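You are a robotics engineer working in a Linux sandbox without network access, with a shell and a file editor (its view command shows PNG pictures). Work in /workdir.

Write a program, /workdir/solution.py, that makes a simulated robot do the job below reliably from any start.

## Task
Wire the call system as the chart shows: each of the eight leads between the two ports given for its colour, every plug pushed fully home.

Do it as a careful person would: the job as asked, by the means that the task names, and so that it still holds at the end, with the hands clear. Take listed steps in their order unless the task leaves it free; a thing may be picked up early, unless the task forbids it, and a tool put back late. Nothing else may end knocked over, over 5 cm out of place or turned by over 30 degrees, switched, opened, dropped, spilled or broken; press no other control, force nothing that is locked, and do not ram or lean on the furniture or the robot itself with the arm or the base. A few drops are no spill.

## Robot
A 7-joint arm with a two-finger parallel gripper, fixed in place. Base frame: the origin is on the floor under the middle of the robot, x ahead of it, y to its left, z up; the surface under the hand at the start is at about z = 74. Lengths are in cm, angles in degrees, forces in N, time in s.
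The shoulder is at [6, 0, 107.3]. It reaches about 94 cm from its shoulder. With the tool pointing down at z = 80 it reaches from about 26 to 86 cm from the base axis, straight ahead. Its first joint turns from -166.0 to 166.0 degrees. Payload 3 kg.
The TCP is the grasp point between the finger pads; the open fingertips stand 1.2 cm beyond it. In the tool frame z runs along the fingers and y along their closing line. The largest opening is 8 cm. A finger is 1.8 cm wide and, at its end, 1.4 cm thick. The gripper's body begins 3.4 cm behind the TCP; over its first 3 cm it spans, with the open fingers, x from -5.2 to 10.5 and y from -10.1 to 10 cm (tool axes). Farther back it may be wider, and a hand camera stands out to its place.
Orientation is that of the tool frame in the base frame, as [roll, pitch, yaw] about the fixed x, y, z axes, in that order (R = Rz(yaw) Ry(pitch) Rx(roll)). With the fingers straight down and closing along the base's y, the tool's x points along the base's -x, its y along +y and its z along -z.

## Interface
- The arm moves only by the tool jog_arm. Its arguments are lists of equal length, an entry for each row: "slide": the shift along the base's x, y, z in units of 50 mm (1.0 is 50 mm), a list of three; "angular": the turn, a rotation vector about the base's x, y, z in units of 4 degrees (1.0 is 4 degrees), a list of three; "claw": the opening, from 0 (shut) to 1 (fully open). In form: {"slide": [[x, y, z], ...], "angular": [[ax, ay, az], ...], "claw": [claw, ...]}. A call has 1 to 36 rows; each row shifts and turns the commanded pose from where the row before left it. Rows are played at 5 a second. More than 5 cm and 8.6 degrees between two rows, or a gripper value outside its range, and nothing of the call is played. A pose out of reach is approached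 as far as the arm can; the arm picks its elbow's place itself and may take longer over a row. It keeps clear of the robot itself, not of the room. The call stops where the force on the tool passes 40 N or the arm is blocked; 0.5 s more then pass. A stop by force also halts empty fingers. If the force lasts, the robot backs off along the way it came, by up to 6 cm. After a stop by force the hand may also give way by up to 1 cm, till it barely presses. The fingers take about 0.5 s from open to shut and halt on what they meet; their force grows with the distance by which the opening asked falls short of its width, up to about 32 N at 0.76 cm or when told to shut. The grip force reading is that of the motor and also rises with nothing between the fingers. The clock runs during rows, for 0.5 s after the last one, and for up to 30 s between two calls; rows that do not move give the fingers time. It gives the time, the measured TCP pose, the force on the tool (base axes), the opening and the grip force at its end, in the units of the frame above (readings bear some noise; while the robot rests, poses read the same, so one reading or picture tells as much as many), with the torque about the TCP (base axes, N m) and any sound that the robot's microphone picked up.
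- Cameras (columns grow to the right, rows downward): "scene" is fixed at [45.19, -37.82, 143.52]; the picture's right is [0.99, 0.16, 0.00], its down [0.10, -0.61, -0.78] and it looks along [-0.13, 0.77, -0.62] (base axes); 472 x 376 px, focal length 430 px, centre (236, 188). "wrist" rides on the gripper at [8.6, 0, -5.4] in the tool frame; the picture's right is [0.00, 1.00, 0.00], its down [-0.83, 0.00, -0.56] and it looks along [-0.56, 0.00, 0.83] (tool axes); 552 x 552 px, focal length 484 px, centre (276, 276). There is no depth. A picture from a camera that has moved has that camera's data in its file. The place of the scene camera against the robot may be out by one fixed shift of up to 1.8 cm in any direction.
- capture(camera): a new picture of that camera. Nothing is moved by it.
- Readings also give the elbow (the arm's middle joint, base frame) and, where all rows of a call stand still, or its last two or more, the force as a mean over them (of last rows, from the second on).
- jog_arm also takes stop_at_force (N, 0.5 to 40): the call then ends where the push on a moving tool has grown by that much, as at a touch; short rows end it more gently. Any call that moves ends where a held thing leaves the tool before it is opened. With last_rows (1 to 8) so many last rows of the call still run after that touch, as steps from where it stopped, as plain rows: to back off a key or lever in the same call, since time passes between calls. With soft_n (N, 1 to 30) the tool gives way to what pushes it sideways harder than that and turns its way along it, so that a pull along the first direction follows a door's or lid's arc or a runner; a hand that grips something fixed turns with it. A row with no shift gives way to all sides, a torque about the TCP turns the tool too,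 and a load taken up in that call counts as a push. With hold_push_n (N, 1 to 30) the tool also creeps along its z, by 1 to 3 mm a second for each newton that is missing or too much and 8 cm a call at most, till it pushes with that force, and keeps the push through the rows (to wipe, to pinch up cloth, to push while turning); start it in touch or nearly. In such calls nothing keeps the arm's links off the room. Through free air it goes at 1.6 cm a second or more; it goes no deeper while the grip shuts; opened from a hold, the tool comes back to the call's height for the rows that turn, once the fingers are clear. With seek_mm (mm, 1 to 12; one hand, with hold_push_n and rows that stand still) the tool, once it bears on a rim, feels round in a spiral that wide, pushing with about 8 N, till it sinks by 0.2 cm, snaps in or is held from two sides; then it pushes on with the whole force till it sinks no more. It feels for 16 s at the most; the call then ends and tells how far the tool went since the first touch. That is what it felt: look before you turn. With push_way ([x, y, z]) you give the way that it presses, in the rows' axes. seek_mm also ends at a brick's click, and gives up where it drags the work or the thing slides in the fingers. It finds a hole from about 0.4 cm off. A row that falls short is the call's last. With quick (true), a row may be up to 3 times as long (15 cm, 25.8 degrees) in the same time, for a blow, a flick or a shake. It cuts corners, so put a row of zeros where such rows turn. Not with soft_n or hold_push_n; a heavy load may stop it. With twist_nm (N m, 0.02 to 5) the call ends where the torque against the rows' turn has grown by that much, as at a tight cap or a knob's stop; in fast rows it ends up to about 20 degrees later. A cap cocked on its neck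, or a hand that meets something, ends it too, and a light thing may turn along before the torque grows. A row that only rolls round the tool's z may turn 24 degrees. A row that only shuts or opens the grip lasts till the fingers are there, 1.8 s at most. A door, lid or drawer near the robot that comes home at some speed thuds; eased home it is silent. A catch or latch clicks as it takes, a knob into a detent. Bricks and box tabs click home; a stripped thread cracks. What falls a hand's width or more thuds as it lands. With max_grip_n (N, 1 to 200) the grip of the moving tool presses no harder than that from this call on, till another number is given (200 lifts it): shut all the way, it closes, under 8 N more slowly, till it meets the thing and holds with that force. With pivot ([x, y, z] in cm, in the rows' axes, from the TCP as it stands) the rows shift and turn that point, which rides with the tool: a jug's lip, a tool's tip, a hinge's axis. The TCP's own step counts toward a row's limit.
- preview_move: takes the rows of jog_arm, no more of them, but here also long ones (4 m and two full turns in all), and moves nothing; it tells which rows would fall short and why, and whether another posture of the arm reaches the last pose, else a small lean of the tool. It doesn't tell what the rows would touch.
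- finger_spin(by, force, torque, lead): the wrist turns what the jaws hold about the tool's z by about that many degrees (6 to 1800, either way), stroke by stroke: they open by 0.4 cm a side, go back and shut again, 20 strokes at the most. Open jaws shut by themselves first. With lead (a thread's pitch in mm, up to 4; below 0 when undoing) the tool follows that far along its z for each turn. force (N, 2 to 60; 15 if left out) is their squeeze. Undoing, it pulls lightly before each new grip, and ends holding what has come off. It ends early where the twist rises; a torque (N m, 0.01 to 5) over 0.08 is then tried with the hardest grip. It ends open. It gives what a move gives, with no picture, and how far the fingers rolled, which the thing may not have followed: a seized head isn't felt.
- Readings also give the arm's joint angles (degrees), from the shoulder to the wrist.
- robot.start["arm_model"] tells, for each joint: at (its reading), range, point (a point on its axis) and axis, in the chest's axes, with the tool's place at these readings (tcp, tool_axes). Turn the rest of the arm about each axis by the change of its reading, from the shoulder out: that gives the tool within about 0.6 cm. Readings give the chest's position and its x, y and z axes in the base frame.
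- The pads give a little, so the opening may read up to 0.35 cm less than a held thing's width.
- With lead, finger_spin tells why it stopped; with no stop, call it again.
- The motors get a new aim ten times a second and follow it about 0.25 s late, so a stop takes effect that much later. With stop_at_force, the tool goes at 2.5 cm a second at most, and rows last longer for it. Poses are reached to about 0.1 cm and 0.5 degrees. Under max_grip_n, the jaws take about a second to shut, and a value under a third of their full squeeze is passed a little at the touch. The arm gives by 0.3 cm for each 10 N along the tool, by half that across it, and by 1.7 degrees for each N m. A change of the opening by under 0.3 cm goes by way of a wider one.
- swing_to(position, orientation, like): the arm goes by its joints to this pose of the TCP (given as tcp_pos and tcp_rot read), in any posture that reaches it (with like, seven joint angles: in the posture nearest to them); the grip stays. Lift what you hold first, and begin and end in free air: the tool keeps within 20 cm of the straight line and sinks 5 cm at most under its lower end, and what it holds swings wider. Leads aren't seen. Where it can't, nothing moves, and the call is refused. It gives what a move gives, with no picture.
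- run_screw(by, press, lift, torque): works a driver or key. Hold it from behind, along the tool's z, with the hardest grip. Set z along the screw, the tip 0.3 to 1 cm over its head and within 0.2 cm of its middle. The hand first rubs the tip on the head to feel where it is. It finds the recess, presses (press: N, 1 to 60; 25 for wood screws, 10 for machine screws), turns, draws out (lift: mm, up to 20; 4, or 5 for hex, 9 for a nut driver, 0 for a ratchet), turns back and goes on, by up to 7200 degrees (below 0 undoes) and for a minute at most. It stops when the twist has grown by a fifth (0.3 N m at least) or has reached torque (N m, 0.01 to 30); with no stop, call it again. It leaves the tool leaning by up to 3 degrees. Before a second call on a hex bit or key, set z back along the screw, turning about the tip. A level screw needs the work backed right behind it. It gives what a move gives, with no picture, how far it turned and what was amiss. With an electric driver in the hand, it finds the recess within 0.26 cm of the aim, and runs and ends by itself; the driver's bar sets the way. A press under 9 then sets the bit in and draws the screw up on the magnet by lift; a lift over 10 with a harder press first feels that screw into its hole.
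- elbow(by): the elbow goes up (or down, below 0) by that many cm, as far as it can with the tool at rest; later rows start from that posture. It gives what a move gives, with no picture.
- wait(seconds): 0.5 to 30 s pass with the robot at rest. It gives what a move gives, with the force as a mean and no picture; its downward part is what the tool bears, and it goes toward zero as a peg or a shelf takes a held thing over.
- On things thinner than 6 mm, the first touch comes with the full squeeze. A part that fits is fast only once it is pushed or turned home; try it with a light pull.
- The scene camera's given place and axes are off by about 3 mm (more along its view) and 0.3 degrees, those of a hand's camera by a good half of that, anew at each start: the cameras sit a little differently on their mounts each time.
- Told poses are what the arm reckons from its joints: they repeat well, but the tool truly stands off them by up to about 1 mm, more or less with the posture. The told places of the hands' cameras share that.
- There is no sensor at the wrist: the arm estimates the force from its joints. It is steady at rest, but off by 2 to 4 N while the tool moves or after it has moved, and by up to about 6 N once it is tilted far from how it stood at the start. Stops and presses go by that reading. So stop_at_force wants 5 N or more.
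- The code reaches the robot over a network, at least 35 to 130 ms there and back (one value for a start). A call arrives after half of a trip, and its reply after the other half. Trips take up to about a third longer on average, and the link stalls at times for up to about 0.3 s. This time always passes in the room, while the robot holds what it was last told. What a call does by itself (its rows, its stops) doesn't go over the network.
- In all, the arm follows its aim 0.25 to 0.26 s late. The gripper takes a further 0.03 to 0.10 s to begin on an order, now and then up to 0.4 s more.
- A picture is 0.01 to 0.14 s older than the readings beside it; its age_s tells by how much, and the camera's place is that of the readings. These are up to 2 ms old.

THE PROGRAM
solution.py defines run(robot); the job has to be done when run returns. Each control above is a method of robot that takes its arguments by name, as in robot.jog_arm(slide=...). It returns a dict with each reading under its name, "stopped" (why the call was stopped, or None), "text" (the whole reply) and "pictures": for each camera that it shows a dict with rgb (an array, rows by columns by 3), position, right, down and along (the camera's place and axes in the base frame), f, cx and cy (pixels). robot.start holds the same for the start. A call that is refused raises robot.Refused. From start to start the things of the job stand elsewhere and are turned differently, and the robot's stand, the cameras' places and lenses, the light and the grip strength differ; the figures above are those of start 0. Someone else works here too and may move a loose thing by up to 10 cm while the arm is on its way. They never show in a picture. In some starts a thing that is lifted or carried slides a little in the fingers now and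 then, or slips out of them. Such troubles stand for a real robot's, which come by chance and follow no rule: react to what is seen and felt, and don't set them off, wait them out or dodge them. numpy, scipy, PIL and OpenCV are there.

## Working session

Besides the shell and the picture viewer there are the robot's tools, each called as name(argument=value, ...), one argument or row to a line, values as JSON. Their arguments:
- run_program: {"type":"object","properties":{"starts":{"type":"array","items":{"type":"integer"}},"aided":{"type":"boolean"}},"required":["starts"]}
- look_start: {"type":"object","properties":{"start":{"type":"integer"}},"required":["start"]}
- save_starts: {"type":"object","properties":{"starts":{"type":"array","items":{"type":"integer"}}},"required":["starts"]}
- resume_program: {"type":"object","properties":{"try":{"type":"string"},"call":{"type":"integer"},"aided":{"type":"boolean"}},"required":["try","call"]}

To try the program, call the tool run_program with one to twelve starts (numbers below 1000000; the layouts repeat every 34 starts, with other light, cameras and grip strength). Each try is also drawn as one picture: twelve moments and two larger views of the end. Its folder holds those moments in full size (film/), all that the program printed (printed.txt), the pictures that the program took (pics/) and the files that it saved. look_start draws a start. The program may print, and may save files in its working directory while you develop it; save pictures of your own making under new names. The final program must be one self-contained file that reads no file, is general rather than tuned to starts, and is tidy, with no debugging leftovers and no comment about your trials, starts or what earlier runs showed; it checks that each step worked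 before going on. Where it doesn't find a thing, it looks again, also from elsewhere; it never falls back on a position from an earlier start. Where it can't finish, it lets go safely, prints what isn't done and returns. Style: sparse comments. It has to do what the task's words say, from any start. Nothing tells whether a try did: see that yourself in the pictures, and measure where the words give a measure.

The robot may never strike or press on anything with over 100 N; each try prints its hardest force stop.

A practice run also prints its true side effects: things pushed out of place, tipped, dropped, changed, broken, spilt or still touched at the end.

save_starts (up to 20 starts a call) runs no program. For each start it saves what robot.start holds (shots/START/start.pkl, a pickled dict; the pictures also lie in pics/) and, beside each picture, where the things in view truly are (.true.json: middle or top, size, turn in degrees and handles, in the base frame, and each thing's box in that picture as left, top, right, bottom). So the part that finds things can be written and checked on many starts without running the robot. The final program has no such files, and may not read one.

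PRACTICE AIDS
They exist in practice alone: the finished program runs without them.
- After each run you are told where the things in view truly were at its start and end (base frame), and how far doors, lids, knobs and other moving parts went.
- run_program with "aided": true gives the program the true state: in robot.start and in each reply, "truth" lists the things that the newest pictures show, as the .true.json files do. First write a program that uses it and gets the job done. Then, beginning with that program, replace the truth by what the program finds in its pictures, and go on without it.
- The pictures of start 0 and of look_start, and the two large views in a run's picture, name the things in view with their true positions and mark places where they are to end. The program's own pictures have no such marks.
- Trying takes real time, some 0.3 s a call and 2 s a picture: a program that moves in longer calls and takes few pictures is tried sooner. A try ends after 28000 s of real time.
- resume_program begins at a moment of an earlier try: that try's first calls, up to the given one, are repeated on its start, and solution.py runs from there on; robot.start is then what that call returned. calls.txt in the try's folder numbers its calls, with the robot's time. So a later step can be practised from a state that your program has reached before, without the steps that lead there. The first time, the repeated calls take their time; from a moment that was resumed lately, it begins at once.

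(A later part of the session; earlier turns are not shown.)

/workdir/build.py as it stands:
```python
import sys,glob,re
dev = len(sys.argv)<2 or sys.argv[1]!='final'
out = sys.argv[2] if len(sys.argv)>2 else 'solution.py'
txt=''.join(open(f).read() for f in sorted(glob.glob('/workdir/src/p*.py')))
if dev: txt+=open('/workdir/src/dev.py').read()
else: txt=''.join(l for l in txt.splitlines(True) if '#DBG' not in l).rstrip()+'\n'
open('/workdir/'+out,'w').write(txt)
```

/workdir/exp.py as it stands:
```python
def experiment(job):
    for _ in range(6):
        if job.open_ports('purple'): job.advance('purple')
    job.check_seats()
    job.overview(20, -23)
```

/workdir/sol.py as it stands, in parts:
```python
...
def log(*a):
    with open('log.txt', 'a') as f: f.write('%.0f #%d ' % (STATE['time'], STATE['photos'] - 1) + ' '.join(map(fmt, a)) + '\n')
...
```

```bash
cd /workdir; sed -n 552,675p solution.py; sed -n 806,940p solution.py; sed -n 1046,1095p solution.py
```

```text
def angles(axes):
    """Yaw and lean of a hand."""
    return np.degrees([np.arctan2(axes[1, 0], axes[0, 0]), np.arcsin(axes[2, 0])])


def shifted(pose, shift=(0, 0, 0), back=0.0):
    """The pose moved by a shift, and drawn back along its fingers."""
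    return Pose(pose.pos + shift + back * pose.axes[:, 2], pose.axes)


class Arm:
    def __init__(self, robot):
        self.robot, self.reply, self.frame = robot, robot.start, BASE
        self.shoulder = np.array(robot.start['chest position']) + robot.start['arm_model']['point'][0]
        self.wrist_range = robot.start['arm_model']['range'][-1]
        self.gap, self.offsets, self.sounds = robot.start['finger_gap'], [], set()
        self.take_stock()

    def told(self):
        return Pose(np.array(self.reply['tcp_pos'], float),
                    Rotation.from_euler('xyz', self.reply['tcp_rot'], degrees=True).as_matrix() @ FLIP)

    def take_stock(self):
        self.aim = self.told()

    def offset(self):
        """How far the TCP, as the hand camera's place gives it, stands off its reading."""
        return np.mean(self.offsets, 0) if self.offsets else np.zeros(3)

    def aim_in_frame(self):
        return self.pose(self.aim)

    def pose(self, told=None):
        pos, axes = told or self.told()
        return Pose(self.frame.from_base(pos + self.offset()), self.frame.axes.T @ axes)

    def wrist(self, pose):
        """The wrist seen from the shoulder: how far out, how far up the fingers, and its twist."""
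        axes = self.frame.axes @ pose.axes
        x, y, z = (self.frame.to_base(pose.pos) - self.shoulder + FLANGE * axes[:, 2]) @ axes
        return np.hypot(x, y) - WRIST_OFFSET, z, np.degrees(np.arctan2(y, x))

    def reaches(self, pose, margin=1.5):
        out, up, twist = self.wrist(pose)
        return (14 < np.hypot(out, up) < STRETCH - margin and abs(twist) < 135
                and self.wrist_range[0] + 10 < twist < self.wrist_range[1] - 10)

    def cramp(self, pose):
        """By how many cm a pose is too near the robot for a plain posture of the arm."""
        out, up, _ = self.wrist(pose)
        return max(23 - np.hypot(out, up), 0) + 0.7 * max(-up - out, 0)

    def call(self, control, **arguments):
        reply = control(**arguments)
        self.sounds |= {sound for sound in ('snap', 'pop') if sound in str(reply.get('heard'))}
        return reply

    def jog(self, rows, **options):
        self.reply = self.call(self.robot.jog_arm, slide=[(r[:3] / 5).tolist() for r in rows],
                               angular=[(r[3:] / 4).tolist() for r in rows],
                               claw=[float(min(self.gap / 8, 1))] * len(rows), **options)
        return not self.reply['stopped'] and 'out of reach' not in self.reply['text']

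    def move(self, *poses, gap=None, step=3.5, rest=0, **options):
        """Goes through the poses at step cm a row. False if it was stopped on the way."""
        self.gap = self.gap if gap is None else gap
        rows = []
        for pose in poses:
            pos, axes = self.frame.to_base(pose.pos) - self.offset(), self.frame.axes @ pose.axes
            change = np.r_[pos - self.aim.pos, Rotation.from_matrix(axes @ self.aim.axes.T).as_rotvec(degrees=True)]
            count = int(max(np.linalg.norm(change[:3]) / step, np.linalg.norm(change[3:]) / 7)) + 1
            rows += [change / count] * count
            self.aim = Pose(pos, axes)
        rows += [np.zeros(6)] * rest
        done = all(self.jog(rows[i:i + 36], **options) for i in range(0, len(rows), 36))
        if not done or rest > 1:
            self.take_stock()
        return done

    def feel(self, *poses, force=12, step=0.5, **options):
        """Moves slowly, and stops at a touch or a tug."""
        return self.move(*poses, step=step, stop_at_force=force, **options)

    def contorted(self):
        return max(abs(self.reply['joint angles'][i]) for i in (2, 4)) > 75

    def straighten(self, pose=None):
        """Raises the elbow, or swings to a pose in the arm's plain posture."""
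        try:
            if pose is None:
                self.reply = self.call(self.robot.elbow, by=20)
            else:
                pos, axes = self.frame.to_base(pose.pos), self.frame.axes @ pose.axes
                like = [np.degrees(np.arctan2(*(pos - self.shoulder)[1::-1])), 0, 0, 120, 0, 60, self.wrist(pose)[2]]
                orientation = Rotation.from_matrix(axes @ FLIP).as_euler('xyz', degrees=True)
                self.reply = self.call(self.robot.swing_to, position=pos.tolist(), orientation=orientation.tolist(),
                                       like=[float(a) for a in like])
        except self.robot.Refused:
            return
        self.take_stock()

    def heard(self, sound):
        """Whether that sound was heard since it was last asked for."""
        heard, self.sounds = sound in self.sounds, self.sounds - {sound}
        return heard

    def grip(self, gap, force=200):
        """Opens or shuts the fingers where they are, and gives the opening reached."""
        self.gap = gap
        self.jog([np.zeros(6)] * 2, max_grip_n=force)
        return self.reply['finger_gap']

    def photo(self, settled=False):
        reply = self.call(self.robot.capture, camera='wrist')
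        picture = reply['pictures']['wrist']
        if settled:
            pos, axes = self.told()
            self.offsets.append(np.array(picture['position']) - pos - axes @ FLIP @ CAMERA_AT)
        return picture


def underside(gap):


class Unfinished(Exception):
    pass


def seat(colour, port):
    return Plug(colour, [-kind_of(colour).length / 2, PORTS[port][1], PORT_Z, 0, 0, 0])


def midway(colour):
    return np.mean([PORTS[port][1] for port in CHART[colour]])


def best_order(plugs):
    """The order of the leads in which the finished loops come to lie on the fewest loose plugs."""
    colours, t = ['blue', 'yellow', 'orange', 'red', 'pink', 'purple', 'green', 'white'], np.linspace(0, 1, 60)
    harm = 0.1 * np.tri(len(colours))
    for (i, colour), (j, other) in permutations(enumerate(colours), 2):
        a, b = (PORTS[port][1] for port in CHART[colour])
        depth = np.sqrt((CABLE / 2 - 2.3) ** 2 - ((a - b) / 2) ** 2)
        loop = np.c_[-4 - depth * np.sin(np.pi * t) ** 0.9, a + (b - a) * t * t * (3 - 2 * t)]
        for plug in plugs[other]:
            apart = np.linalg.norm(loop - plug.pos[:2], axis=1).min()
            harm[i, j] += ramp(apart, 3.5, 1.5) * (1 + ramp(plug.pos[0], -12, -6))
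        if plugs[colour] and plugs[other]:
            # A lead with far to go, drawn from behind a loose neighbour, drags that one along.
            (x, y, _), (ahead, beside, _) = (np.mean([plug.pos for plug in plugs[c]], 0) for c in (colour, other))
            far = ramp(abs(midway(colour) - y), 18, 20)
            harm[i, j] += 5 * far * ramp(abs(beside - y), 17, 15) * ramp(ahead - x, 5, 9)
    orders = np.array(list(permutations(range(len(colours)))))
    totals = sum(harm[first, later] for first, later in combinations(orders.T, 2))
    return [colours[i] for i in orders[totals.argmin()]]


class Job:
    def __init__(self, robot):
        self.robot, self.arm = robot, Arm(robot)
        self.mount, self.table = np.zeros(6), np.ones(3)
        self.seated, self.last_seen, self.wide, self.mirages, self.order = {}, {}, [], [], list(COLOURS)
        self.planner = Planner(self.arm, self.seated)
        # For each lead: all its tries, its tries and tows since it last got further, and where it was laid down.
        self.tries, self.setbacks, self.tows = (dict.fromkeys(COLOURS, 0) for _ in range(3))
        self.spots = {colour: [] for colour in COLOURS}
        self.lifted, self.edged, self.pressed, self.askew = set(), [], [], []

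    # -------- looking

    def stand(self, pos, yaw=0.0, tilt=0.0, pivot=None):
        """The pose with the TCP at pos. Where the arm's reach wants another lean, it is turned about the pivot."""
        pivot = np.array(pos if pivot is None else pivot, float)

        def leaning(lean):
            axes = turn(yaw, lean)
            x, y, z = pivot + axes @ turn(yaw, tilt).T @ (pos - pivot)
            pose = Pose(np.array([x, y, max(z, TRAVEL - 0.5)]), axes)
            return abs(lean - tilt) + 10 * self.arm.cramp(pose) + 500 * (not self.arm.reaches(pose)), pose

        return min(map(leaning, [tilt, *range(-22, 31, 2)]), key=lambda rated: rated[0])[1]

    def viewpoint(self, place, camera, yaw, tilt):
        """The pose for a picture of a place with the camera at this point."""
        return self.stand(camera - turn(yaw, tilt) @ FLIP @ CAMERA_AT, yaw, tilt, (np.array(place) + camera) / 2)

    def straighten(self, swing=False):
        arm = self.arm
        if swing or arm.contorted():
            arm.move(shifted(arm.pose(), max(CLEAR - arm.pose().pos[2], 0) * UP))
            arm.straighten(self.stand([-20, np.clip(arm.pose().pos[1], -35, 35), CLEAR + 6]))
        else:
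            arm.straighten()

    def photo_from(self, pose, rest=1, gap=8):
        if not self.arm.move(pose, gap=gap, rest=rest) and self.arm.frame is not BASE:
            self.straighten(swing=True)
            self.arm.move(pose, rest=rest)
        return self.arm.photo(settled=rest > 1)

    def sight(self, picture):
        sight = Sight(picture, self.arm.frame, self.mount, self.table)
        sight.label = sight.without([seat(colour, port) for port, colour in self.seated.items()])
        return sight

    def nearest_first(self, ys):
        return sorted(ys, reverse=bool(self.arm.pose().pos[1] > 0))

    def overview(self, y, x=-17.0):
        return self.photo_from(self.stand([x, y, 23], tilt=-10))

    def survey(self):
        arm = self.arm
        pictures = [self.robot.start['pictures']['scene']]
        for attempt in range(4):
            if attempt:
                pictures = self.look_round()
            _, frame = find_rack(pictures)
            if frame is None:
                continue
            arm.frame = frame
            arm.move(Pose(np.r_[arm.pose().pos[:2], max(arm.pose().pos[2], 23)], arm.pose().axes))
            wide = [self.overview(y) for y in self.nearest_first([-36, -12, 12, 36])]
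            score, frame = find_rack(wide)
            if score > 1.8 and self.measure_rack(frame, attempt):
                sights = [self.sight(picture) for picture in wide]
                for colour in COLOURS:
                    self.last_seen[colour] = self.plugs_in(sights, colour)
                return
        raise Unfinished('the rack was not found')

    def look_round(self):
        self.arm.frame = BASE
        return [self.photo_from(Pose(turn(yaw) @ [45, 0, 0] + (TABLE + 34) * UP, turn(yaw)))
                for yaw in self.nearest_first(range(-75, 76, 30))]

    def measure_rack(self, frame, attempt):
        arm = self.arm
        arm.frame = frame
        stands = [(-8, y, 13, 0) for y in self.nearest_first([(u0 + u1) / 2 for u0, u1, _, _ in UNITS])]
        side = np.sign(stands[-1][1])
        stands += [(-7, side * 6, 12, -side * 28), (-7, -side * 3, 12, side * 28)]
        close = [self.photo_from(self.stand([x, y + 0.7 * attempt, z - attempt], yaw), rest=3)
                 for x, y, z, yaw in stands]
        fingers = [self.photo_from(self.stand([x, y, TRAVEL]), gap=4.8) for x, y in ((-20, 3), (-22, -1), (-19, -4))]
        gap, pads = arm.reply['finger_gap'], find_pads(fingers)
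        for reach in (1.8, 0.4):
            sightings = [(p, found) for p in close if (found := find_ports(View(p, frame, self.mount), reach))]
            if len({name for _, found in sightings for name in found}) < 10:
                return False
            frame, self.mount, misfit = calibrate(frame, sightings, pads, gap)
        arm.frame, self.table = frame, table_colour(close)
        return misfit < 2

    def open_ports(self, colour):
        return [port for port in CHART[colour] if port not in self.seated]

    # -------- handling

    def leans(self, port):
        """Leans of the hand with which it can reach into this port."""
        at = np.array([-1.2, PORTS[port][1], PORT_Z + 1])
        least = next((lean for lean in range(6, 25, 2) if self.arm.reaches(Pose(at, turn(0, lean)), 1.2)), 24)
        return [least, least + 7, least + 14]

    def let_go(self, gap):
        """Opens the fingers and rises, toward the rack, so that a loop round them goes slack and falls off."""
        arm = self.arm
        arm.grip(gap)
        for attempt in range(6):
            clear = shifted(arm.pose(), back=np.clip(TRAVEL - arm.pose().pos[2], 0, 2.8))
            x, y, z = clear.pos
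            ahead = np.clip(-7 - x, 0, 7)
            rise = [self.stand([x + ahead, y, height], *angles(clear.axes)) for height in (min(z + 7, CLEAR), CLEAR)]
            if arm.feel(clear, *rise, force=8):
                return
            if not arm.reply['stopped'] and arm.pose().pos[2] > 7:
                return self.straighten(swing=True)
            pull = arm.frame.axes.T @ arm.reply['contact_force']
            if (height := arm.pose().pos[2]) > 7:
                slack = np.r_[np.clip(0.5 * pull[:2], -3, 3), min(TRAVEL + 2 - height, 0)]
                arm.feel(shifted(arm.pose(), slack))
                arm.grip((0.3, 4)[attempt % 2])

    def take(self, hold, least, most, force=200):
        """Goes to a hold and shuts the fingers. True if what they have is as thick as expected."""
        arm = self.arm
        above, held = shifted(hold.entry, back=4.5), -1
        if (arm.move(self.stand(above.pos, *angles(above.axes)), above, gap=0.3, rest=2)
                and arm.feel(hold.entry, hold.hover, rest=1)):
            arm.grip(hold.gap)
            arm.feel(*(shifted(hold.pose, back=back) for back in (0.4, 0.2, 0.08, 0)), rest=1)
            if np.linalg.norm(arm.pose().pos - hold.pose.pos) < 0.35:
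                held = arm.grip(0, force)
        if not least < held < most:
            self.planner.failures.append(hold.pose.pos)
            self.let_go(hold.gap if held >= 0 else arm.gap)
        return least < held < most

    def topple(self, kind, gap, side):
        """Frees a plug that stands on edge, and tips it over to that side with one finger."""
        arm = self.arm
        arm.grip(gap)
        (x, y, _), axes = arm.pose()
        touch = Pose([x, y, lowest(axes) + 0.9] + side * (gap - kind.height) / 2 * axes[:, 1], axes)
        arm.feel(touch, shifted(touch, side * 1.9 * axes[:, 1] + 0.8 * UP), force=8, step=0.25)
```

```bash
cd /workdir; cat src/dev.py; ls *.py; ls runs | sed 's/_start.*//' | uniq -c | tail -20; grep -n "DBG" src/p4_job.py | head -40; ls runs/061_start527/pics | head -8; cat runs/061_start527/pics/573_wrist.json; nproc
```

```text
import pickle, traceback, time
EVENTS, STATE = [], dict(photos=0, time=0, truth=[])
def fmt(x):
    if isinstance(x, np.ndarray): return '[' + ' '.join('%.2f' % v for v in x.ravel()) + ']'
    if isinstance(x, (float, np.floating)): return '%.2f' % x
    if isinstance(x, (list, tuple)): return '(' + ' '.join(map(fmt, x)) + ')'
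    return str(x)
def log(*a):
    with open('log.txt', 'a') as f: f.write('%.0f #%d ' % (STATE['time'], STATE['photos'] - 1) + ' '.join(map(fmt, a)) + '\n')
def event(name, *a):
    EVENTS.append((name, STATE['photos'] - 1, a)); pickle.dump(EVENTS, open('events.pkl', 'wb'))
def log_move(arm, options):
    r = arm.reply; STATE['time'] = r['time']
    if 'out of reach' in r['text']: log('  !reach', arm.pose().pos)
    if (r['stopped'] and 'seek_mm' not in options) or (r.get('heard') and 'snap' not in str(r['heard'])):
        log('  !move', arm.pose().pos, r.get('heard'), r['contact_force'], r['stopped'])
def log_photo(reply):
    STATE['photos'] += 1; STATE['truth'] = reply.get('truth', [])
    if reply.get('heard'): log('  !heard', reply['heard'])
def truths(job, colour):
    fr = job.arm.frame
    return [(fr.from_base(t['centre']), wrap(t['yaw'] + 90 - fr.yaw), t['tilt']) for t in STATE['truth'] if t['name'].startswith(colour + ' plug')]
def truth_near(job, colour, pos):
    t = truths(job, colour)
    return ('truth', min(t, key=lambda t: np.linalg.norm(t[0] - pos))) if t else ''
def log_held(job, colour, held):
    pos, axes = job.arm.pose(); t = truth_near(job, colour, pos)
    log('held', held, job.arm.reply['finger_gap'], *(['true in hand', (t[1][0] - pos) @ axes, t[1][1:]] if t else []))
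def plain(h): return None if h.pose is None else (h.cost, tuple(h.pose), h.gap, tuple(h.hover), tuple(h.entry), h.detail)
def log_pinch(plug, p, line, seen, middle):
    event('pinch', plug.colour, plug.pose, line, seen, plain(p), middle)
    log('pinch', p.cost, *([p.pose.pos, angles(p.pose.axes), 'gap', p.gap, 'head/behind', p.detail, 'entry', (p.entry.pos - p.hover.pos)[:2]] if p.pose else [seen]))
def log_grip(plug, grip):
    event('grip', plain(grip))
    if grip.pose is None: log('grip none'); return
    log('grip', grip.cost, 'rel', (grip.pose.pos - plug.pos) @ plug.axes, 'skew', wrap(angles(grip.pose.axes)[0] - plug.yaw), 'gap', grip.gap, 'lean', grip.detail, 'entry', (grip.entry.pos - grip.hover.pos)[:2])
_run = run
def run(robot):
    try: _run(robot)
    except Exception:
        log(traceback.format_exc()); print(traceback.format_exc()[-200:])
ba.py
ba2.py
build.py
coarse.py
endall.py
endm.py
exp.py
exp_hook.py
exp_lift.py
exp_press.py
fin.py
final_v1.py
final_v2.py
geo.py
hk.py
keep_dev.py
lib0.py
lr.py
mkexp.py
mont.py
ov.py
ports.py
s126.py
seq.py
sl.py
sol.py
solution.py
st1.py
st2.py
t1.py
t10.py
t11.py
t12.py
t13.py
t14.py
t15.py
t16.py
t17.py
t18.py
t19.py
t2.py
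t20.py
t21.py
t22.py
t23.py
t24.py
t25.py
t26.py
t27.py
t28.py
t29.py
t3.py
t30.py
t31.py
t32.py
t33.py
t34.py
t35.py
t36.py
t37.py
t38.py
t4.py
t5.py
t6.py
t7.py
t8.py
t9.py
unused.py
vg.py
z.py
     12 042
      1 043
      1 044
      1 045
      1 046
     12 047
      8 048
     12 049
      1 050
     12 051
      1 052
      1 053
      1 054
      1 055
      1 056
      1 057
      1 058
      1 059
      1 060
     12 061
109:            log('rack', score)  #DBG
138:        log('calibrated', frame.origin, frame.yaw, self.mount, misfit, pads is not None, arm.offset())  #DBG
139:        event('rig', frame.origin, frame.yaw, self.mount, self.table)  #DBG
169:        log('find', colour, len(self.wide), [(p.pose[:4], p.quality) for p in plugs])  #DBG
197:            log('FARTHER')  #DBG
201:            log('not seen close')  #DBG
205:        log('inspect', plug.colour, plug.pose, plug.quality, truth_near(self, plug.colour, plug.pos))  #DBG
206:        event('inspect', plug.colour, plug.pose, plug.quality, list(self.seated.items()))  #DBG
252:                log('spot', x[i], y[i], 'hand', pose.pos, angles(axes), cost[i])  #DBG
278:            log('SNAG', arm.pose().pos, pull)  #DBG
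279:            arm.photo()  #DBG
295:        log('take', held, arm.pose().pos - hold.pose.pos, arm.reply['contact_force'])  #DBG
297:            arm.photo()  #DBG
309:        log('TOPPLE', side)  #DBG
322:        arm.photo()  #DBG
339:                log_pinch(plug, hold, line, seen, middle)  #DBG
361:        log('LIFTED', self.arm.pose().pos)  #DBG
370:        log_grip(plug, hold)  #DBG
378:        log('PRESS', port)  #DBG
384:            log('pressed', arm.pose().pos, arm.reply['contact_force'], arm.reply['stopped'])  #DBG
390:        log('PULL OUT', port)  #DBG
397:        log('pulled', arm.heard('pop'), arm.pose().pos, arm.reply['finger_gap'])  #DBG
415:        log('insert', snapped, home.pos - arm.pose().pos, (arm.reply['stopped'] or '')[18:50])  #DBG
420:                log('  push', snapped, home.pos - arm.pose().pos, arm.reply['contact_force'])  #DBG
444:        log('diagonal', arm.reply['finger_gap'])  #DBG
448:        log('light', arm.reply['finger_gap'])  #DBG
450:        log('pressed', arm.reply['finger_gap'], arm.pose().pos - hold.pose.pos, arm.reply['contact_force'])  #DBG
452:        log('flattened', arm.reply['finger_gap'])  #DBG
461:            log('UNKINK', arm.pose().pos)  #DBG
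462:            arm.photo()  #DBG
480:        log('LOW WAY')  #DBG
495:        if hook is not None: log('UNHOOK', hook)  #DBG
497:        arm.photo()  #DBG
498:        log_held(self, plug.colour, held)  #DBG
500:            log('LOST')  #DBG
507:                log('SEATED', port, len(self.seated))  #DBG
510:            arm.photo()  #DBG
552:            log_grip(plug, hold)  #DBG
609:                log('seat', port, off, plug.pose[3:5], plug.quality, truth_near(self, home.colour, home.pos))  #DBG
622:            log('UNSEATED', port)  #DBG
000_scene.json
000_scene.png
000_wrist.json
000_wrist.png
004_wrist.json
004_wrist.png
006_wrist.json
006_wrist.png
{"position": [76.29, 20.82, 89.75], "right": [-0.7062, 0.708, -0.005], "down": [0.522, 0.5253, 0.6721], "along": [0.4785, 0.472, -0.7405], "f": 484.2, "cx": 276.0, "cy": 276.0, "age_s": 0.04}2
```

```bash
cd /workdir; cat > seats.py <<'E'
import glob,re,numpy as np,sys
rows=[]
for d in sorted(glob.glob('runs/04[279]_*')+glob.glob('runs/048*')+glob.glob('runs/051_*')):
    try: L=open(d+'/log.txt').read().splitlines()
    except: continue
    last={}
    for l in L:
        m=re.match(r'\d+ #(\d+) seat (.+?) \[(.+?)\] \[(.+?)\] ([\d.]+)',l)
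        if m: last[m[2]]=(int(m[1]),np.array(m[3].split(),float),np.array(m[4].split(),float),float(m[5]))
    for k,v in last.items(): rows.append((d,k,*v))
print(len(rows),len({r[0] for r in rows}))
x=np.array([r[3][0] for r in rows]); print(np.percentile(x,[0,1,2,5,25,50,75,95,100]))
for p in sorted({r[1] for r in rows}):
    x=np.array([r[3][0] for r in rows if r[1]==p]); print(p,len(x),np.percentile(x,[0,5,50,95,100]).round(2))
for r in sorted(rows,key=lambda r:r[3][0])[:25]: print(r)
E
python3 seats.py; grep -h "insert\|  push" runs/051_start40[789]/log.txt | head -60
```

```text
893 56
[-0.25  -0.16  -0.14  -0.1   -0.02   0.02   0.05   0.124  0.28 ]
computer NET 55 [0.   0.03 0.06 0.08 0.12]
computer POWER 56 [-0.12 -0.06 -0.    0.03  0.04]
computer SOUND 56 [-0.19 -0.05  0.    0.05  0.06]
computer USB 55 [0.04 0.05 0.13 0.17 0.19]
computer VIDEO 56 [-0.06  0.01  0.05  0.07  0.09]
hub NET 1 56 [-0.06  0.02  0.05  0.09  0.09]
hub NET 2 56 [-0.2  -0.04  0.01  0.05  0.06]
hub POWER 56 [-0.16 -0.12 -0.04  0.01  0.01]
power NET 56 [-0.03  0.    0.03  0.07  0.13]
power OUT 1 56 [-0.25 -0.1  -0.01  0.05  0.09]
power OUT 2 56 [-0.15 -0.12 -0.05  0.01  0.1 ]
sender SOUND 56 [-0.2  -0.16 -0.    0.08  0.11]
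sender VIDEO 56 [-0.12  0.    0.08  0.14  0.28]
sound LINE 56 [-0.05 -0.03  0.01  0.07  0.12]
sound SCREEN 56 [-0.22 -0.14 -0.06  0.03  0.05]
sound USB 55 [-0.13 -0.03  0.05  0.1   0.12]
('runs/048_start203', 'power OUT 1', 371, array([-0.25,  0.2 , -0.06]), array([-4.52,  3.39]), 0.84)
('runs/051_start414', 'sound SCREEN', 220, array([-0.22,  0.02, -0.  ]), array([-0.27,  0.37]), 0.84)
('runs/042_start112', 'hub NET 2', 149, array([-0.2 , -0.03,  0.06]), array([0.54, 0.52]), 0.88)
('runs/047_start157', 'sender SOUND', 155, array([-0.2 ,  0.04, -0.16]), array([-1.93, 10.18]), 0.8)
('runs/042_start109', 'computer SOUND', 330, array([-0.19, -0.  , -0.13]), array([0.34, 2.22]), 0.63)
('runs/042_start123', 'sender SOUND', 116, array([-0.19,  0.02, -0.18]), array([-1.26, 10.74]), 0.81)
('runs/049_start178', 'sender SOUND', 139, array([-0.19, -0.06, -0.19]), array([ 1.18, 13.46]), 0.82)
('runs/048_start194', 'sound SCREEN', 152, array([-0.18, -0.03, -0.02]), array([0.43, 3.02]), 0.81)
('runs/042_start109', 'hub POWER', 335, array([-0.16,  0.11, -0.12]), array([-1.71,  3.03]), 0.81)
('runs/042_start112', 'power OUT 1', 152, array([-0.16,  0.19,  0.03]), array([-3.57,  2.32]), 0.85)
('runs/048_start203', 'hub POWER', 373, array([-0.16,  0.12,  0.11]), array([-2.63,  3.07]), 0.81)
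('runs/048_start237', 'power OUT 1', 243, array([-0.16,  0.08,  0.03]), array([-1.93,  0.53]), 0.84)
('runs/042_start105', 'power OUT 2', 127, array([-0.15,  0.02, -0.04]), array([-0.34,  1.42]), 0.82)
('runs/049_start193', 'sender SOUND', 109, array([-0.15,  0.  , -0.23]), array([ 0.36, 10.87]), 0.8)
('runs/049_start339', 'power OUT 2', 150, array([-0.15,  0.03, -0.03]), array([-0.58,  1.81]), 0.82)
('runs/047_start158', 'sound SCREEN', 113, array([-0.14,  0.  , -0.16]), array([0.03, 3.52]), 0.8)
('runs/048_start228', 'sound SCREEN', 156, array([-0.14, -0.06, -0.05]), array([0.67, 3.24]), 0.83)
('runs/049_start245', 'sound SCREEN', 177, array([-0.14, -0.01, -0.  ]), array([0.05, 3.2 ]), 0.81)
('runs/051_start411', 'sound SCREEN', 108, array([-0.14,  0.02, -0.11]), array([-0.28,  2.69]), 0.81)
('runs/051_start417', 'power OUT 2', 160, array([-0.14, -0.06,  0.1 ]), array([0.03, 1.81]), 0.82)
('runs/042_start104', 'sound SCREEN', 129, array([-0.13, -0.03,  0.  ]), array([-0.02,  2.6 ]), 0.81)
('runs/047_start160', 'sound SCREEN', 281, array([-0.13, -0.  , -0.04]), array([0.38, 3.66]), 0.81)
('runs/048_start228', 'sender SOUND', 153, array([-0.13, -0.06,  0.03]), array([1.47, 3.09]), 0.87)
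('runs/051_start410', 'sound USB', 113, array([-0.13, -0.07,  0.19]), array([ 1.01, -6.02]), 0.9)
('runs/051_start413', 'sound SCREEN', 645, array([-0.13, -0.02, -0.02]), array([0.38, 0.93]), 0.83)
88 #18 insert True [-0.01 0.07 -0.02] it sank and bears again, or is h
133 #23 insert True [-0.11 0.02 -0.10] it sank and bears again, or is h
180 #28 insert True [-0.11 0.02 -0.01] it sank and bears again, or is h
321 #52 insert True [-0.08 0.04 -0.04] it sank and bears again, or is h
381 #58 insert True [-0.01 0.01 0.01] it sank and bears again, or is h
425 #63 insert True [0.05 0.02 -0.00] it sank and bears again, or is h
639 #101 insert True [-0.10 0.04 -0.12] it sank and bears again, or is h
684 #106 insert True [-0.13 0.04 -0.02] it sank and bears again, or is h
726 #111 insert True [-0.05 -0.04 0.02] it sank and bears again, or is h
770 #116 insert True [-0.10 -0.01 -0.04] it sank and bears again, or is h
821 #121 insert True [-0.10 0.01 0.03] it sank and bears again, or is h
862 #126 insert True [0.22 0.00 -0.09] it sank and bears again, or is h
914 #131 insert True [-0.08 0.01 -0.08] it sank and bears again, or is h
955 #136 insert True [-0.05 0.06 -0.05] it sank and bears again, or is h
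1093 #158 insert True [-0.10 -0.01 -0.02] it sank and bears again, or is h
1148 #163 insert True [-0.07 -0.02 0.05] it sank and bears again, or is h
86 #18 insert True [-0.03 0.05 -0.04] it sank and bears again, or is h
133 #23 insert True [-0.06 0.03 -0.06] it sank and bears again, or is h
178 #28 insert True [-0.08 0.02 0.01] it sank and bears again, or is h
274 #41 insert True [-0.13 0.07 -0.01] it sank and bears again, or is h
334 #47 insert True [-0.04 0.01 -0.02] it sank and bears again, or is h
376 #52 insert True [0.04 0.02 0.01] it sank and bears again, or is h
431 #60 insert True [-0.03 0.08 -0.05] it sank and bears again, or is h
480 #67 insert True [0.04 0.01 -0.03] it sank and bears again, or is h
530 #72 insert True [-0.05 -0.02 -0.02] it sank and bears again, or is h
575 #77 insert True [-0.16 0.00 0.03] it sank and bears again, or is h
619 #82 insert True [-0.05 0.01 -0.05] it sank and bears again, or is h
669 #87 insert True [-0.06 -0.00 -0.06] it sank and bears again, or is h
720 #92 insert True [-0.16 -0.02 0.04] it sank and bears again, or is h
770 #97 insert True [0.27 0.03 0.03] it sank and bears again, or is h
828 #102 insert True [-0.03 -0.00 -0.08] it sank and bears again, or is h
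994 #148 insert True [0.04 0.01 -0.10] it sank and bears again, or is h
1049 #153 insert False [-0.31 -0.03 0.43] 
1050 #153   push False [-0.65 -0.09 0.47] (-13.30 -15.00 0.70)
1051 #153   push False [-0.88 -0.09 0.43] (-15.80 -17.90 1.20)
1180 #174 insert True [0.17 0.04 -0.49] it sank and bears again, or is h
147 #32 insert True [-0.06 -0.03 -0.09] it sank and bears again, or is h
242 #45 insert True [0.37 -0.12 0.03] it sank and bears again, or is h
293 #50 insert True [-0.05 -0.06 -0.03] it sank and bears again, or is h
343 #55 insert True [-0.10 -0.06 -0.07] it sank and bears again, or is h
394 #63 insert True [-0.01 -0.09 -0.03] it sank and bears again, or is h
434 #68 insert True [-0.14 -0.07 -0.00] it sank and bears again, or is h
524 #80 insert True [-0.06 -0.09 -0.01] it sank and bears again, or is h
569 #85 insert True [-0.34 -0.03 -0.01] it sank and bears again, or is h
615 #90 insert True [-0.07 -0.06 0.03] it sank and bears again, or is h
710 #103 insert True [-0.07 -0.08 0.01] it sank and bears again, or is h
759 #108 insert True [-0.07 -0.04 -0.02] it sank and bears again, or is h
817 #114 insert True [-0.18 0.00 -0.02] it sank and bears again, or is h
932 #130 insert True [0.01 -0.05 0.02] it sank and bears again, or is h
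982 #135 insert True [-0.14 -0.08 0.06] it sank and bears again, or is h
1153 #173 insert True [-0.06 -0.06 -0.06] it sank and bears again, or is h
1325 #205 insert True [0.02 0.02 -0.10] it sank and bears again, or is h
```

```bash
cd /workdir; cat mkexp.py exp_press.py; tail -3 runs/061_start527/calls.txt; grep -n "insert\|  push\|SEATED\|!move\|!heard\|seat " runs/042_start112/log.txt | cut -c1-170; echo; grep -n "insert\|  push\|SEATED\|!move\|!heard\|seat sound" runs/051_start414/log.txt | cut -c1-170
```

```text
# python3 mkexp.py RUN TIME [exp.py] : builds solution.py = dev build + restore() + experiment; prints the call to resume at
import sys,re,pickle,subprocess,numpy as np
run,t=sys.argv[1],float(sys.argv[2]); exp=sys.argv[3] if len(sys.argv)>3 else 'exp.py'
subprocess.run(['python3','build.py','dev','sol.py'])
from sol import CHART
ev=pickle.load(open('runs/%s/events.pkl'%run,'rb')); o,yaw,m,tb=[e for e in ev if e[0]=='rig'][-1][2]
seated={}; own={p:c for c in CHART for p in CHART[c]}
for l in open('runs/%s/log.txt'%run):
    w=l.split()
    if not w[0].isdigit(): continue
    if 'calibrated' in l: off=list(map(float,re.findall(r'\[([^\]]+)\]',l)[-1].split()))
    if float(w[0])<=t:
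        if ' SEATED ' in l: p=' '.join(w[3:-1]); seated[p]=own[p]
        if ' UNSEATED ' in l: seated.pop(' '.join(w[3:]),None)
        if ' PULL OUT ' in l: seated.pop(' '.join(w[4:]),None)
call=[l.split() for l in open('runs/%s/calls.txt'%run) if float(l.split()[1])<=t][-1]
txt=open('sol.py').read()+f'''
def restore(robot):
    job = Job(robot); arm = job.arm
    arm.frame, job.mount, job.table = Frame({o[0]}, {o[1]}, {yaw}, {o[2]}), np.array({m.tolist()}), np.array({tb.tolist()})
    arm.offsets = [np.array({off})]; job.seated.update({seated!r}); job.last_seen = {{c: [] for c in COLOURS}}
    event('rig', arm.frame.origin, arm.frame.yaw, job.mount, job.table)
    log('calibrated', arm.offset())
    for i, p in enumerate(job.seated): log('SEATED', p, i + 1)
    return job
def _run(robot): experiment(restore(robot))
'''+open(exp).read()
open('solution.py','w').write(txt); print(call,len(seated))
def experiment(job):
    arm = job.arm; arm.gap = 0
    log('gap', arm.reply['finger_gap'], arm.pose().pos)
    start = arm.pose()
    for force in (3,):
        log('light', arm.grip(0, force))
        arm.feel(shifted(start, -0.45 * UP), force=8, step=0.15, rest=1)
        log('down', arm.reply['finger_gap'], arm.pose().pos, arm.reply['contact_force']); arm.photo()
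        log('full', arm.grip(0)); arm.photo()
        arm.feel(start)
        log('up', arm.reply['finger_gap'], arm.pose().pos); arm.photo()
519 1035.9 s jog_arm
520 1036.0 s capture
521 1038.7 s jog_arm
10:91 #19 insert True [-0.01 0.05 -0.12] it sank and bears again, or is h
11:91 #19 SEATED power NET 1
17:139 #24 insert True [-0.07 0.04 -0.02] it sank and bears again, or is h
18:139 #24 SEATED hub NET 2 2
25:177 #29   !move [-12.82 -20.13 13.36] None (4.80 3.20 -3.40) stopped in row 30: the force on the tool changed by as much as was asked; the commanded pose now lies on t
28:192 #30 insert True [-0.11 0.03 0.05] it sank and bears again, or is h
29:192 #30 SEATED hub POWER 3
35:236 #35 insert True [-0.08 0.01 0.02] it sank and bears again, or is h
36:236 #35 SEATED power OUT 2 4
44:340 #41 insert True [-0.04 -0.00 -0.04] it sank and bears again, or is h
45:340 #41 SEATED power OUT 1 5
51:387 #46 insert True [-0.14 0.01 0.01] it sank and bears again, or is h
52:387 #46 SEATED computer POWER 6
63:451 #60   !move [-16.38 -14.02 2.71] None (2.10 0.30 1.70) stopped in row 19: the force on the tool changed by as much as was asked; the commanded pose now lies on the
64:453 #61   !move [-15.50 -15.57 1.81] None (-0.50 1.70 5.00) stopped in row 5: the force on the tool changed by as much as was asked; the commanded pose now lies on the
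73:516 #70 insert True [0.02 -0.01 -0.08] it sank and bears again, or is h
74:516 #70 SEATED computer NET 7
80:560 #75 insert True [-0.11 0.01 -0.03] it sank and bears again, or is h
81:560 #75 SEATED hub NET 1 8
89:657 #81 insert True [-0.06 -0.01 0.01] it sank and bears again, or is h
90:657 #81 SEATED sender SOUND 9
96:710 #86 insert True [-0.10 0.01 0.06] it sank and bears again, or is h
97:710 #86 SEATED sound SCREEN 10
104:757 #92 insert True [-0.11 0.00 -0.06] it sank and bears again, or is h
105:757 #92 SEATED computer VIDEO 11
111:809 #97 insert True [-0.11 -0.02 -0.06] it sank and bears again, or is h
112:809 #97 SEATED sender VIDEO 12
119:854 #103 insert True [-0.06 0.01 0.01] it sank and bears again, or is h
120:854 #103 SEATED computer SOUND 13
126:903 #108 insert True [0.10 -0.02 0.05] it sank and bears again, or is h
127:903 #108 SEATED sound LINE 14
134:966 #114 insert True [0.35 -0.10 0.06] it sank and bears again, or is h
135:966 #114 SEATED computer USB 15
153:1106 #135 insert True [-0.14 -0.01 -0.03] it sank and bears again, or is h
154:1106 #135 SEATED sound USB 16
155:1120 #137 seat sender SOUND [0.08 -0.04 0.22] [0.43 -4.24] 0.89 
156:1122 #138 seat sender VIDEO [0.12 -0.03 -0.00] [0.04 0.37] 0.96 
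157:1125 #140 seat sound SCREEN [-0.04 -0.02 0.02] [0.13 3.09] 0.82 
158:1127 #141 seat sound LINE [0.01 -0.03 -0.04] [-0.03 3.20] 0.82 
159:1129 #142 seat sound USB [0.05 -0.05 0.19] [1.16 -4.78] 0.87 
160:1130 #143 seat computer VIDEO [0.04 0.04 -0.05] [-0.73 1.97] 0.89 
161:1132 #144 seat computer USB [0.11 -0.01 -0.04] [0.81 0.06] 0.85 
162:1133 #145 seat computer SOUND [0.02 -0.03 -0.06] [0.12 3.45] 0.84 
163:1135 #146 seat computer NET [0.06 -0.01 0.12] [0.05 0.63] 0.85 
164:1136 #147 seat computer POWER [0.01 -0.18 -0.07] [2.92 3.54] 0.84 
165:1140 #149 seat hub NET 1 [0.04 -0.01 0.01] [-0.04 1.19] 0.88 
166:1140 #149 seat hub NET 2 [-0.20 -0.03 0.06] [0.54 0.52] 0.88 
167:1142 #150 seat hub POWER [-0.01 -0.01 0.01] [0.26 2.05] 0.84 
168:1145 #152 seat power OUT 1 [-0.16 0.19 0.03] [-3.57 2.32] 0.85 
169:1147 #153 seat power OUT 2 [-0.04 0.01 0.01] [-0.01 0.05] 0.84 
170:1147 #153 seat power NET [-0.03 0.15 -0.00] [-2.98 0.57] 0.88 

9:95 #18 insert True [-0.02 -0.01 -0.09] it sank and bears again, or is h
10:95 #18 SEATED computer NET 1
22:188 #31 insert True [0.01 -0.01 -0.03] it sank and bears again, or is h
23:188 #31 SEATED hub NET 1 2
29:231 #36 insert True [-0.02 -0.01 -0.02] it sank and bears again, or is h
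30:231 #36 SEATED power NET 3
36:279 #41 insert True [-0.05 -0.01 -0.12] it sank and bears again, or is h
37:279 #41 SEATED hub NET 2 4
43:326 #46 insert True [-0.06 -0.04 0.01] it sank and bears again, or is h
44:326 #46 SEATED power OUT 2 5
56:409 #62 insert True [-0.05 -0.02 0.04] it sank and bears again, or is h
57:409 #62 SEATED power OUT 1 6
69:499 #75 insert True [-0.11 -0.04 -0.01] it sank and bears again, or is h
70:499 #75 SEATED computer POWER 7
76:543 #80 insert True [-0.07 -0.04 0.05] it sank and bears again, or is h
77:543 #80 SEATED sound SCREEN 8
83:585 #85 insert True [-0.08 -0.06 0.02] it sank and bears again, or is h
84:585 #85 SEATED sender SOUND 9
90:638 #90 insert True [-0.08 -0.04 -0.12] it sank and bears again, or is h
91:638 #90 SEATED sender VIDEO 10
97:683 #95 insert True [-0.15 -0.04 -0.05] it sank and bears again, or is h
98:683 #95 SEATED computer VIDEO 11
104:724 #100 insert True [-0.13 -0.03 -0.02] it sank and bears again, or is h
105:724 #100 SEATED computer SOUND 12
111:772 #105 insert True [0.10 -0.05 -0.00] it sank and bears again, or is h
112:772 #105 SEATED sound LINE 13
120:838 #113 insert True [0.00 -0.05 -0.05] it sank and bears again, or is h
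121:838 #113 SEATED sound USB 14
126:873 #117   !move [-17.56 30.42 10.54] None (3.30 3.20 -2.30) stopped in row 27: the force on the tool changed by as much as was asked; the commanded pose now lies on 
128:880 #117   !move [-14.10 21.45 5.82] None (-1.20 4.50 -1.10) stopped in row 32: the force on the tool changed by as much as was asked; the commanded pose now lies on 
131:881 #118   !move [-14.37 21.65 5.90] None (-1.60 6.00 -2.00) stopped in row 3: the force on the tool changed by as much as was asked; the commanded pose now lies on t
132:893 #119   !move [-7.09 21.44 13.02] None (-5.90 1.80 -4.70) stopped in row 32: the force on the tool changed by as much as was asked; the commanded pose now lies on 
138:926 #124   !move [-16.37 25.60 10.94] None (1.80 5.40 -3.40) stopped in row 23: the force on the tool changed by as much as was asked; the commanded pose now lies on 
140:931 #124   !move [-14.49 21.39 5.90] None (-3.00 4.40 0.20) stopped in row 23: the force on the tool changed by as much as was asked; the commanded pose now lies on t
143:932 #125   !move [-14.54 21.39 6.01] None (-3.50 3.60 -0.30) stopped in row 3: the force on the tool changed by as much as was asked; the commanded pose now lies on t
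144:944 #126   !move [-7.51 21.26 12.55] None (-4.80 3.60 -3.40) stopped in row 31: the force on the tool changed by as much as was asked; the commanded pose now lies on 
150:979 #131   !move [-13.10 19.97 11.33] None (-2.80 6.90 -3.10) stopped in row 33: the force on the tool changed by as much as was asked; the commanded pose now lies on
152:983 #131   !move [-12.60 18.63 5.71] None (-3.00 4.50 -0.10) stopped in row 17: the force on the tool changed by as much as was asked; the commanded pose now lies on 
155:984 #132   !move [-12.37 18.62 5.76] None (-2.90 5.00 -2.30) stopped in row 3: the force on the tool changed by as much as was asked; the commanded pose now lies on t
156:994 #133   !move [-7.20 18.72 11.25] None (-5.80 2.10 -2.80) stopped in row 26: the force on the tool changed by as much as was asked; the commanded pose now lies on 
158:1000 #134   !move [-6.89 21.05 17.83] None (-3.30 2.00 -2.50) stopped in row 17: the force on the tool changed by as much as was asked; the commanded pose now lies on
171:1072 #150   !move [-13.62 12.86 2.48] None (0.30 2.50 1.20) stopped in row 17: the force on the tool changed by as much as was asked; the commanded pose now lies on t
178:1116 #158   !move [-10.56 9.35 2.42] None (0.00 3.60 -0.20) stopped in row 17: the force on the tool changed by as much as was asked; the commanded pose now lies on t
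179:1118 #159   !move [-9.61 10.90 1.25] None (-1.40 0.00 0.30) stopped in row 5: the force on the tool changed by as much as was asked; the commanded pose now lies on th
185:1163 #164 insert True [0.24 -0.08 -0.06] it sank and bears again, or is h
186:1163 #164 SEATED computer USB 15
199:1232 #184   !move [-13.55 -19.14 2.07] None (-0.30 -0.60 -1.20) stopped in row 21: the force on the tool changed by as much as was asked; the commanded pose now lies 
205:1280 #190 insert True [-0.08 -0.04 0.03] it sank and bears again, or is h
206:1280 #190 SEATED hub POWER 16
219:1311 #205 seat sound USB [0.03 -0.01 0.10] [0.94 -3.08] 0.87 
220:1312 #206 seat sound LINE [0.01 0.00 -0.00] [-0.08 1.84] 0.83 
221:1313 #207 seat sound SCREEN [-0.27 0.03 -0.05] [-0.17 0.54] 0.82 
222:1316 #209 seat sound SCREEN [-0.23 0.02 -0.03] [-0.29 0.14] 0.83 
231:1359 #220 seat sound SCREEN [-0.22 0.02 -0.00] [-0.27 0.37] 0.84 
232:1361 #221 seat sound LINE [-0.01 -0.00 -0.06] [-0.13 2.39] 0.83 
233:1362 #222 seat sound USB [-0.01 -0.01 0.13] [0.81 -3.95] 0.87 
```

```bash
cd /workdir; cat > corr.py <<'E'
import glob,re,numpy as np,sys
rows=[]
for d in sorted(glob.glob('runs/04[279]_*')+glob.glob('runs/048*')+glob.glob('runs/051_*')):
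    try: L=open(d+'/log.txt').read().splitlines()
    except: continue
    ins={};cur=None;first={}
    for l in L:
        m=re.match(r'\d+ #(\d+) (insert|  push) (\w+) \[(.+?)\](.*)',l)
        if m: cur=(m[2].strip(),np.array(m[4].split(),float),m[5])
        m=re.match(r'\d+ #(\d+) SEATED (.+) \d+$',l)
        if m: ins[m[2]]=cur; first.pop(m[2],None)
        m=re.match(r'\d+ #(\d+) seat (.+?) \[(.+?)\] \[(.+?)\] ([\d.]+)',l)
        if m and m[2] not in first and float(m[5])>0.6:
            first[m[2]]=1; rows.append((d,m[2],ins[m[2]],np.array(m[3].split(),float),np.array(m[4].split(),float),int(m[1])))
med={p:np.median([r[3][0] for r in rows if r[1]==p]) for p in {r[1] for r in rows}}
run={d:np.median([r[3][0]-med[r[1]] for r in rows if r[0]==d]) for d in {r[0] for r in rows}}
res=np.array([r[3][0]-med[r[1]]-run[r[0]] for r in rows])
print(np.percentile(res,[0,1,2,5,25,50,75,95,99,100]).round(2), np.percentile(list(run.values()),[0,50,100]))
for i in np.argsort(res)[:36]:
    r=rows[i]; print(r[0][5:],r[1],'res %.2f'%res[i],r[3],r[4],r[5],'|',r[2][0],r[2][1],r[2][2][:28])
x=np.array([r[2][1][0] for r in rows])
for lo,hi in ((-1,-.2),(-.2,-.1),(-.1,0),(0,.1),(.1,.2),(.2,.3),(.3,2)):
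    k=(x>=lo)&(x<hi); print(lo,hi,k.sum(),np.percentile(res[k],[0,10,50]).round(2))
from collections import Counter
for key,n in Counter((r[2][0],r[2][2][:28] if r[2][0]=='insert' else '') for r in rows).items():
    k=np.array([(r[2][0],r[2][2][:28] if r[2][0]=='insert' else '')==key for r in rows]); print(key,n,np.percentile(res[k],[0,10,50]).round(2))
E
python3 corr.py
```

```text
[-0.43 -0.27 -0.21 -0.1  -0.02  0.    0.02  0.05  0.1   0.18] [-0.0625  0.      0.0375]
047_start157 sender SOUND res -0.43 [-0.45 -0.01  0.09] [ 0.25 16.22] 107 | insert [-0.05 -0.   -0.05]  it sank and bears again, or
049_start187 sender SOUND res -0.36 [-0.37 -0.17  0.09] [ 3.05 14.79] 137 | insert [-0.05  0.    0.07]  it sank and bears again, or
047_start144 sender SOUND res -0.36 [-0.4  -0.02  0.12] [ 1.88 14.1 ] 99 | insert [ 0.01 -0.07  0.02]  it sank and bears again, or
042_start123 sender SOUND res -0.36 [-0.41 -0.   -0.03] [-0.64 16.37] 114 | insert [-0.02  0.02 -0.05]  it sank and bears again, or
047_start167 sender SOUND res -0.35 [-0.39 -0.14  0.09] [ 2.28 13.93] 138 | insert [-0.08  0.04  0.  ]  it sank and bears again, or
049_start187 sender VIDEO res -0.33 [-0.22 -0.43  0.05] [ 7.01 -1.49] 140 | insert [-0.03 -0.01 -0.07]  it sank and bears again, or
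049_start184 sender SOUND res -0.30 [-0.32  0.01  0.02] [ 0.75 15.14] 128 | insert [-0.08 -0.02  0.01]  it sank and bears again, or
042_start110 sender SOUND res -0.29 [-0.34 -0.12  0.1 ] [ 1.46 13.89] 280 | insert [-0.09  0.02  0.02]  it sank and bears again, or
048_start271 sender SOUND res -0.29 [-0.34 -0.12  0.01] [ 2.58 15.22] 272 | insert [-0.09  0.01  0.04]  it sank and bears again, or
042_start135 sender SOUND res -0.27 [-0.31 -0.04 -0.03] [ 1.35 14.6 ] 111 | insert [-0.01 -0.04  0.05]  it sank and bears again, or
042_start125 sender SOUND res -0.26 [-0.29 -0.04 -0.  ] [ 1.09 13.37] 120 | insert [-0.02  0.01  0.03]  it sank and bears again, or
047_start159 sender SOUND res -0.25 [-0.29 -0.01 -0.05] [ 0.74 12.9 ] 107 | insert [ 0.06 -0.   -0.03]  it sank and bears again, or
051_start407 sender SOUND res -0.24 [-0.3  -0.03 -0.02] [ 1.33 14.39] 165 | insert [-0.1  -0.01 -0.04]  it sank and bears again, or
047_start169 sender SOUND res -0.24 [-0.28  0.01 -0.04] [ 0.99 15.42] 351 | insert [-0.11 -0.06 -0.01]  it sank and bears again, or
049_start305 sender SOUND res -0.24 [-0.28 -0.03  0.05] [ 1.37 13.06] 539 | insert [-0.12  0.02  0.  ]  it sank and bears again, or
051_start416 sender SOUND res -0.23 [-0.28  0.02 -0.07] [ 1.01 13.66] 115 | insert [-0.06 -0.03  0.02]  it sank and bears again, or
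049_start339 sender SOUND res -0.23 [-0.29 -0.05  0.03] [ 1.39 13.5 ] 143 | insert [-0.09  0.02  0.04]  it sank and bears again, or
051_start413 sound USB res -0.23 [-0.18 -0.03  0.17] [ 0.66 -3.97] 451 | insert [-0.04 -0.02  0.03]  it sank and bears again, or
042_start112 hub NET 2 res -0.21 [-0.2  -0.03  0.06] [0.54 0.52] 149 | insert [-0.07  0.04 -0.02]  it sank and bears again, or
051_start414 computer VIDEO res -0.21 [-0.18 -0.51 -0.12] [8.98 1.78] 202 | insert [-0.15 -0.04 -0.05]  it sank and bears again, or
048_start237 sender SOUND res -0.21 [-0.27 -0.04 -0.16] [ 0.44 13.85] 217 | insert [-0.12  0.01 -0.06]  it sank and bears again, or
051_start414 sound SCREEN res -0.19 [-0.27  0.03 -0.05] [-0.17  0.54] 207 | insert [-0.07 -0.04  0.05]  it sank and bears again, or
048_start203 sender SOUND res -0.19 [-0.29 -0.08 -0.1 ] [ 1.96 14.77] 343 | insert [ 0.08 -0.02 -0.  ]  it sank and bears again, or
048_start271 sender VIDEO res -0.18 [-0.12 -0.14 -0.02] [ 1.78 -1.33] 424 | push [ 0.61  0.07 -0.1 ]  (-8.80 -8.90 3.50)
048_start203 power OUT 1 res -0.18 [-0.25  0.21 -0.03] [-4.62  3.53] 362 | insert [ 0.02  0.11 -0.03]  it sank and bears again, or
051_start413 sound SCREEN res -0.18 [-0.23  0.02 -0.05] [-0.15  0.76] 114 | insert [-0.13 -0.06 -0.  ]  it sank and bears again, or
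049_start175 sender VIDEO res -0.17 [-0.08 -0.41 -0.06] [6.53 1.16] 143 | insert [ 0.24 -0.02 -0.11]  it sank and bears again, or
049_start193 sender VIDEO res -0.17 [-0.08 -0.03  0.05] [0.79 2.12] 110 | insert [-0.12 -0.01 -0.06]  it sank and bears again, or
042_start109 computer SOUND res -0.17 [-0.19 -0.   -0.13] [0.34 2.22] 330 | insert [-0.09 -0.    0.08]  it sank and bears again, or
051_start410 sound USB res -0.16 [-0.13 -0.07  0.19] [ 1.01 -6.02] 113 | insert [-0.54  0.01 -0.08]  it sank and bears again, or
042_start112 power OUT 1 res -0.15 [-0.16  0.19  0.03] [-3.57  2.32] 152 | insert [-0.04 -0.   -0.04]  it sank and bears again, or
049_start178 sender SOUND res -0.15 [-0.19 -0.06 -0.19] [ 1.18 13.46] 139 | insert [-0.17  0.03  0.05]  it sank and bears again, or
042_start135 sender VIDEO res -0.14 [-0.06  0.39  0.08] [-7.31  1.39] 114 | insert [-0.08  0.02 -0.05]  it sank and bears again, or
051_start413 sound LINE res -0.12 [-0.11  0.02 -0.17] [-0.79  0.19] 115 | insert [-0.13 -0.03  0.14]  it sank and bears again, or
048_start194 sound SCREEN res -0.12 [-0.18 -0.03 -0.02] [0.43 3.02] 152 | insert [-0.1  -0.03 -0.02]  it sank and bears again, or
049_start193 sender SOUND res -0.11 [-0.15  0.   -0.23] [ 0.36 10.87] 109 | insert [-0.03 -0.01  0.01]  it sank and bears again, or
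-1 -0.2 23 [-0.16 -0.03  0.01]
-0.2 -0.1 203 [-0.24 -0.05  0.  ]
-0.1 0 478 [-0.43 -0.05  0.  ]
0 0.1 120 [-0.36 -0.07 -0.  ]
0.1 0.2 41 [-0.1  -0.05  0.  ]
0.2 0.3 10 [-0.17 -0.06 -0.01]
0.3 2 23 [-0.18 -0.06 -0.01]
('insert', ' it sank and bears again, or') 892 [-0.43 -0.05  0.  ]
('push', '') 6 [-0.18 -0.13 -0.02]
```

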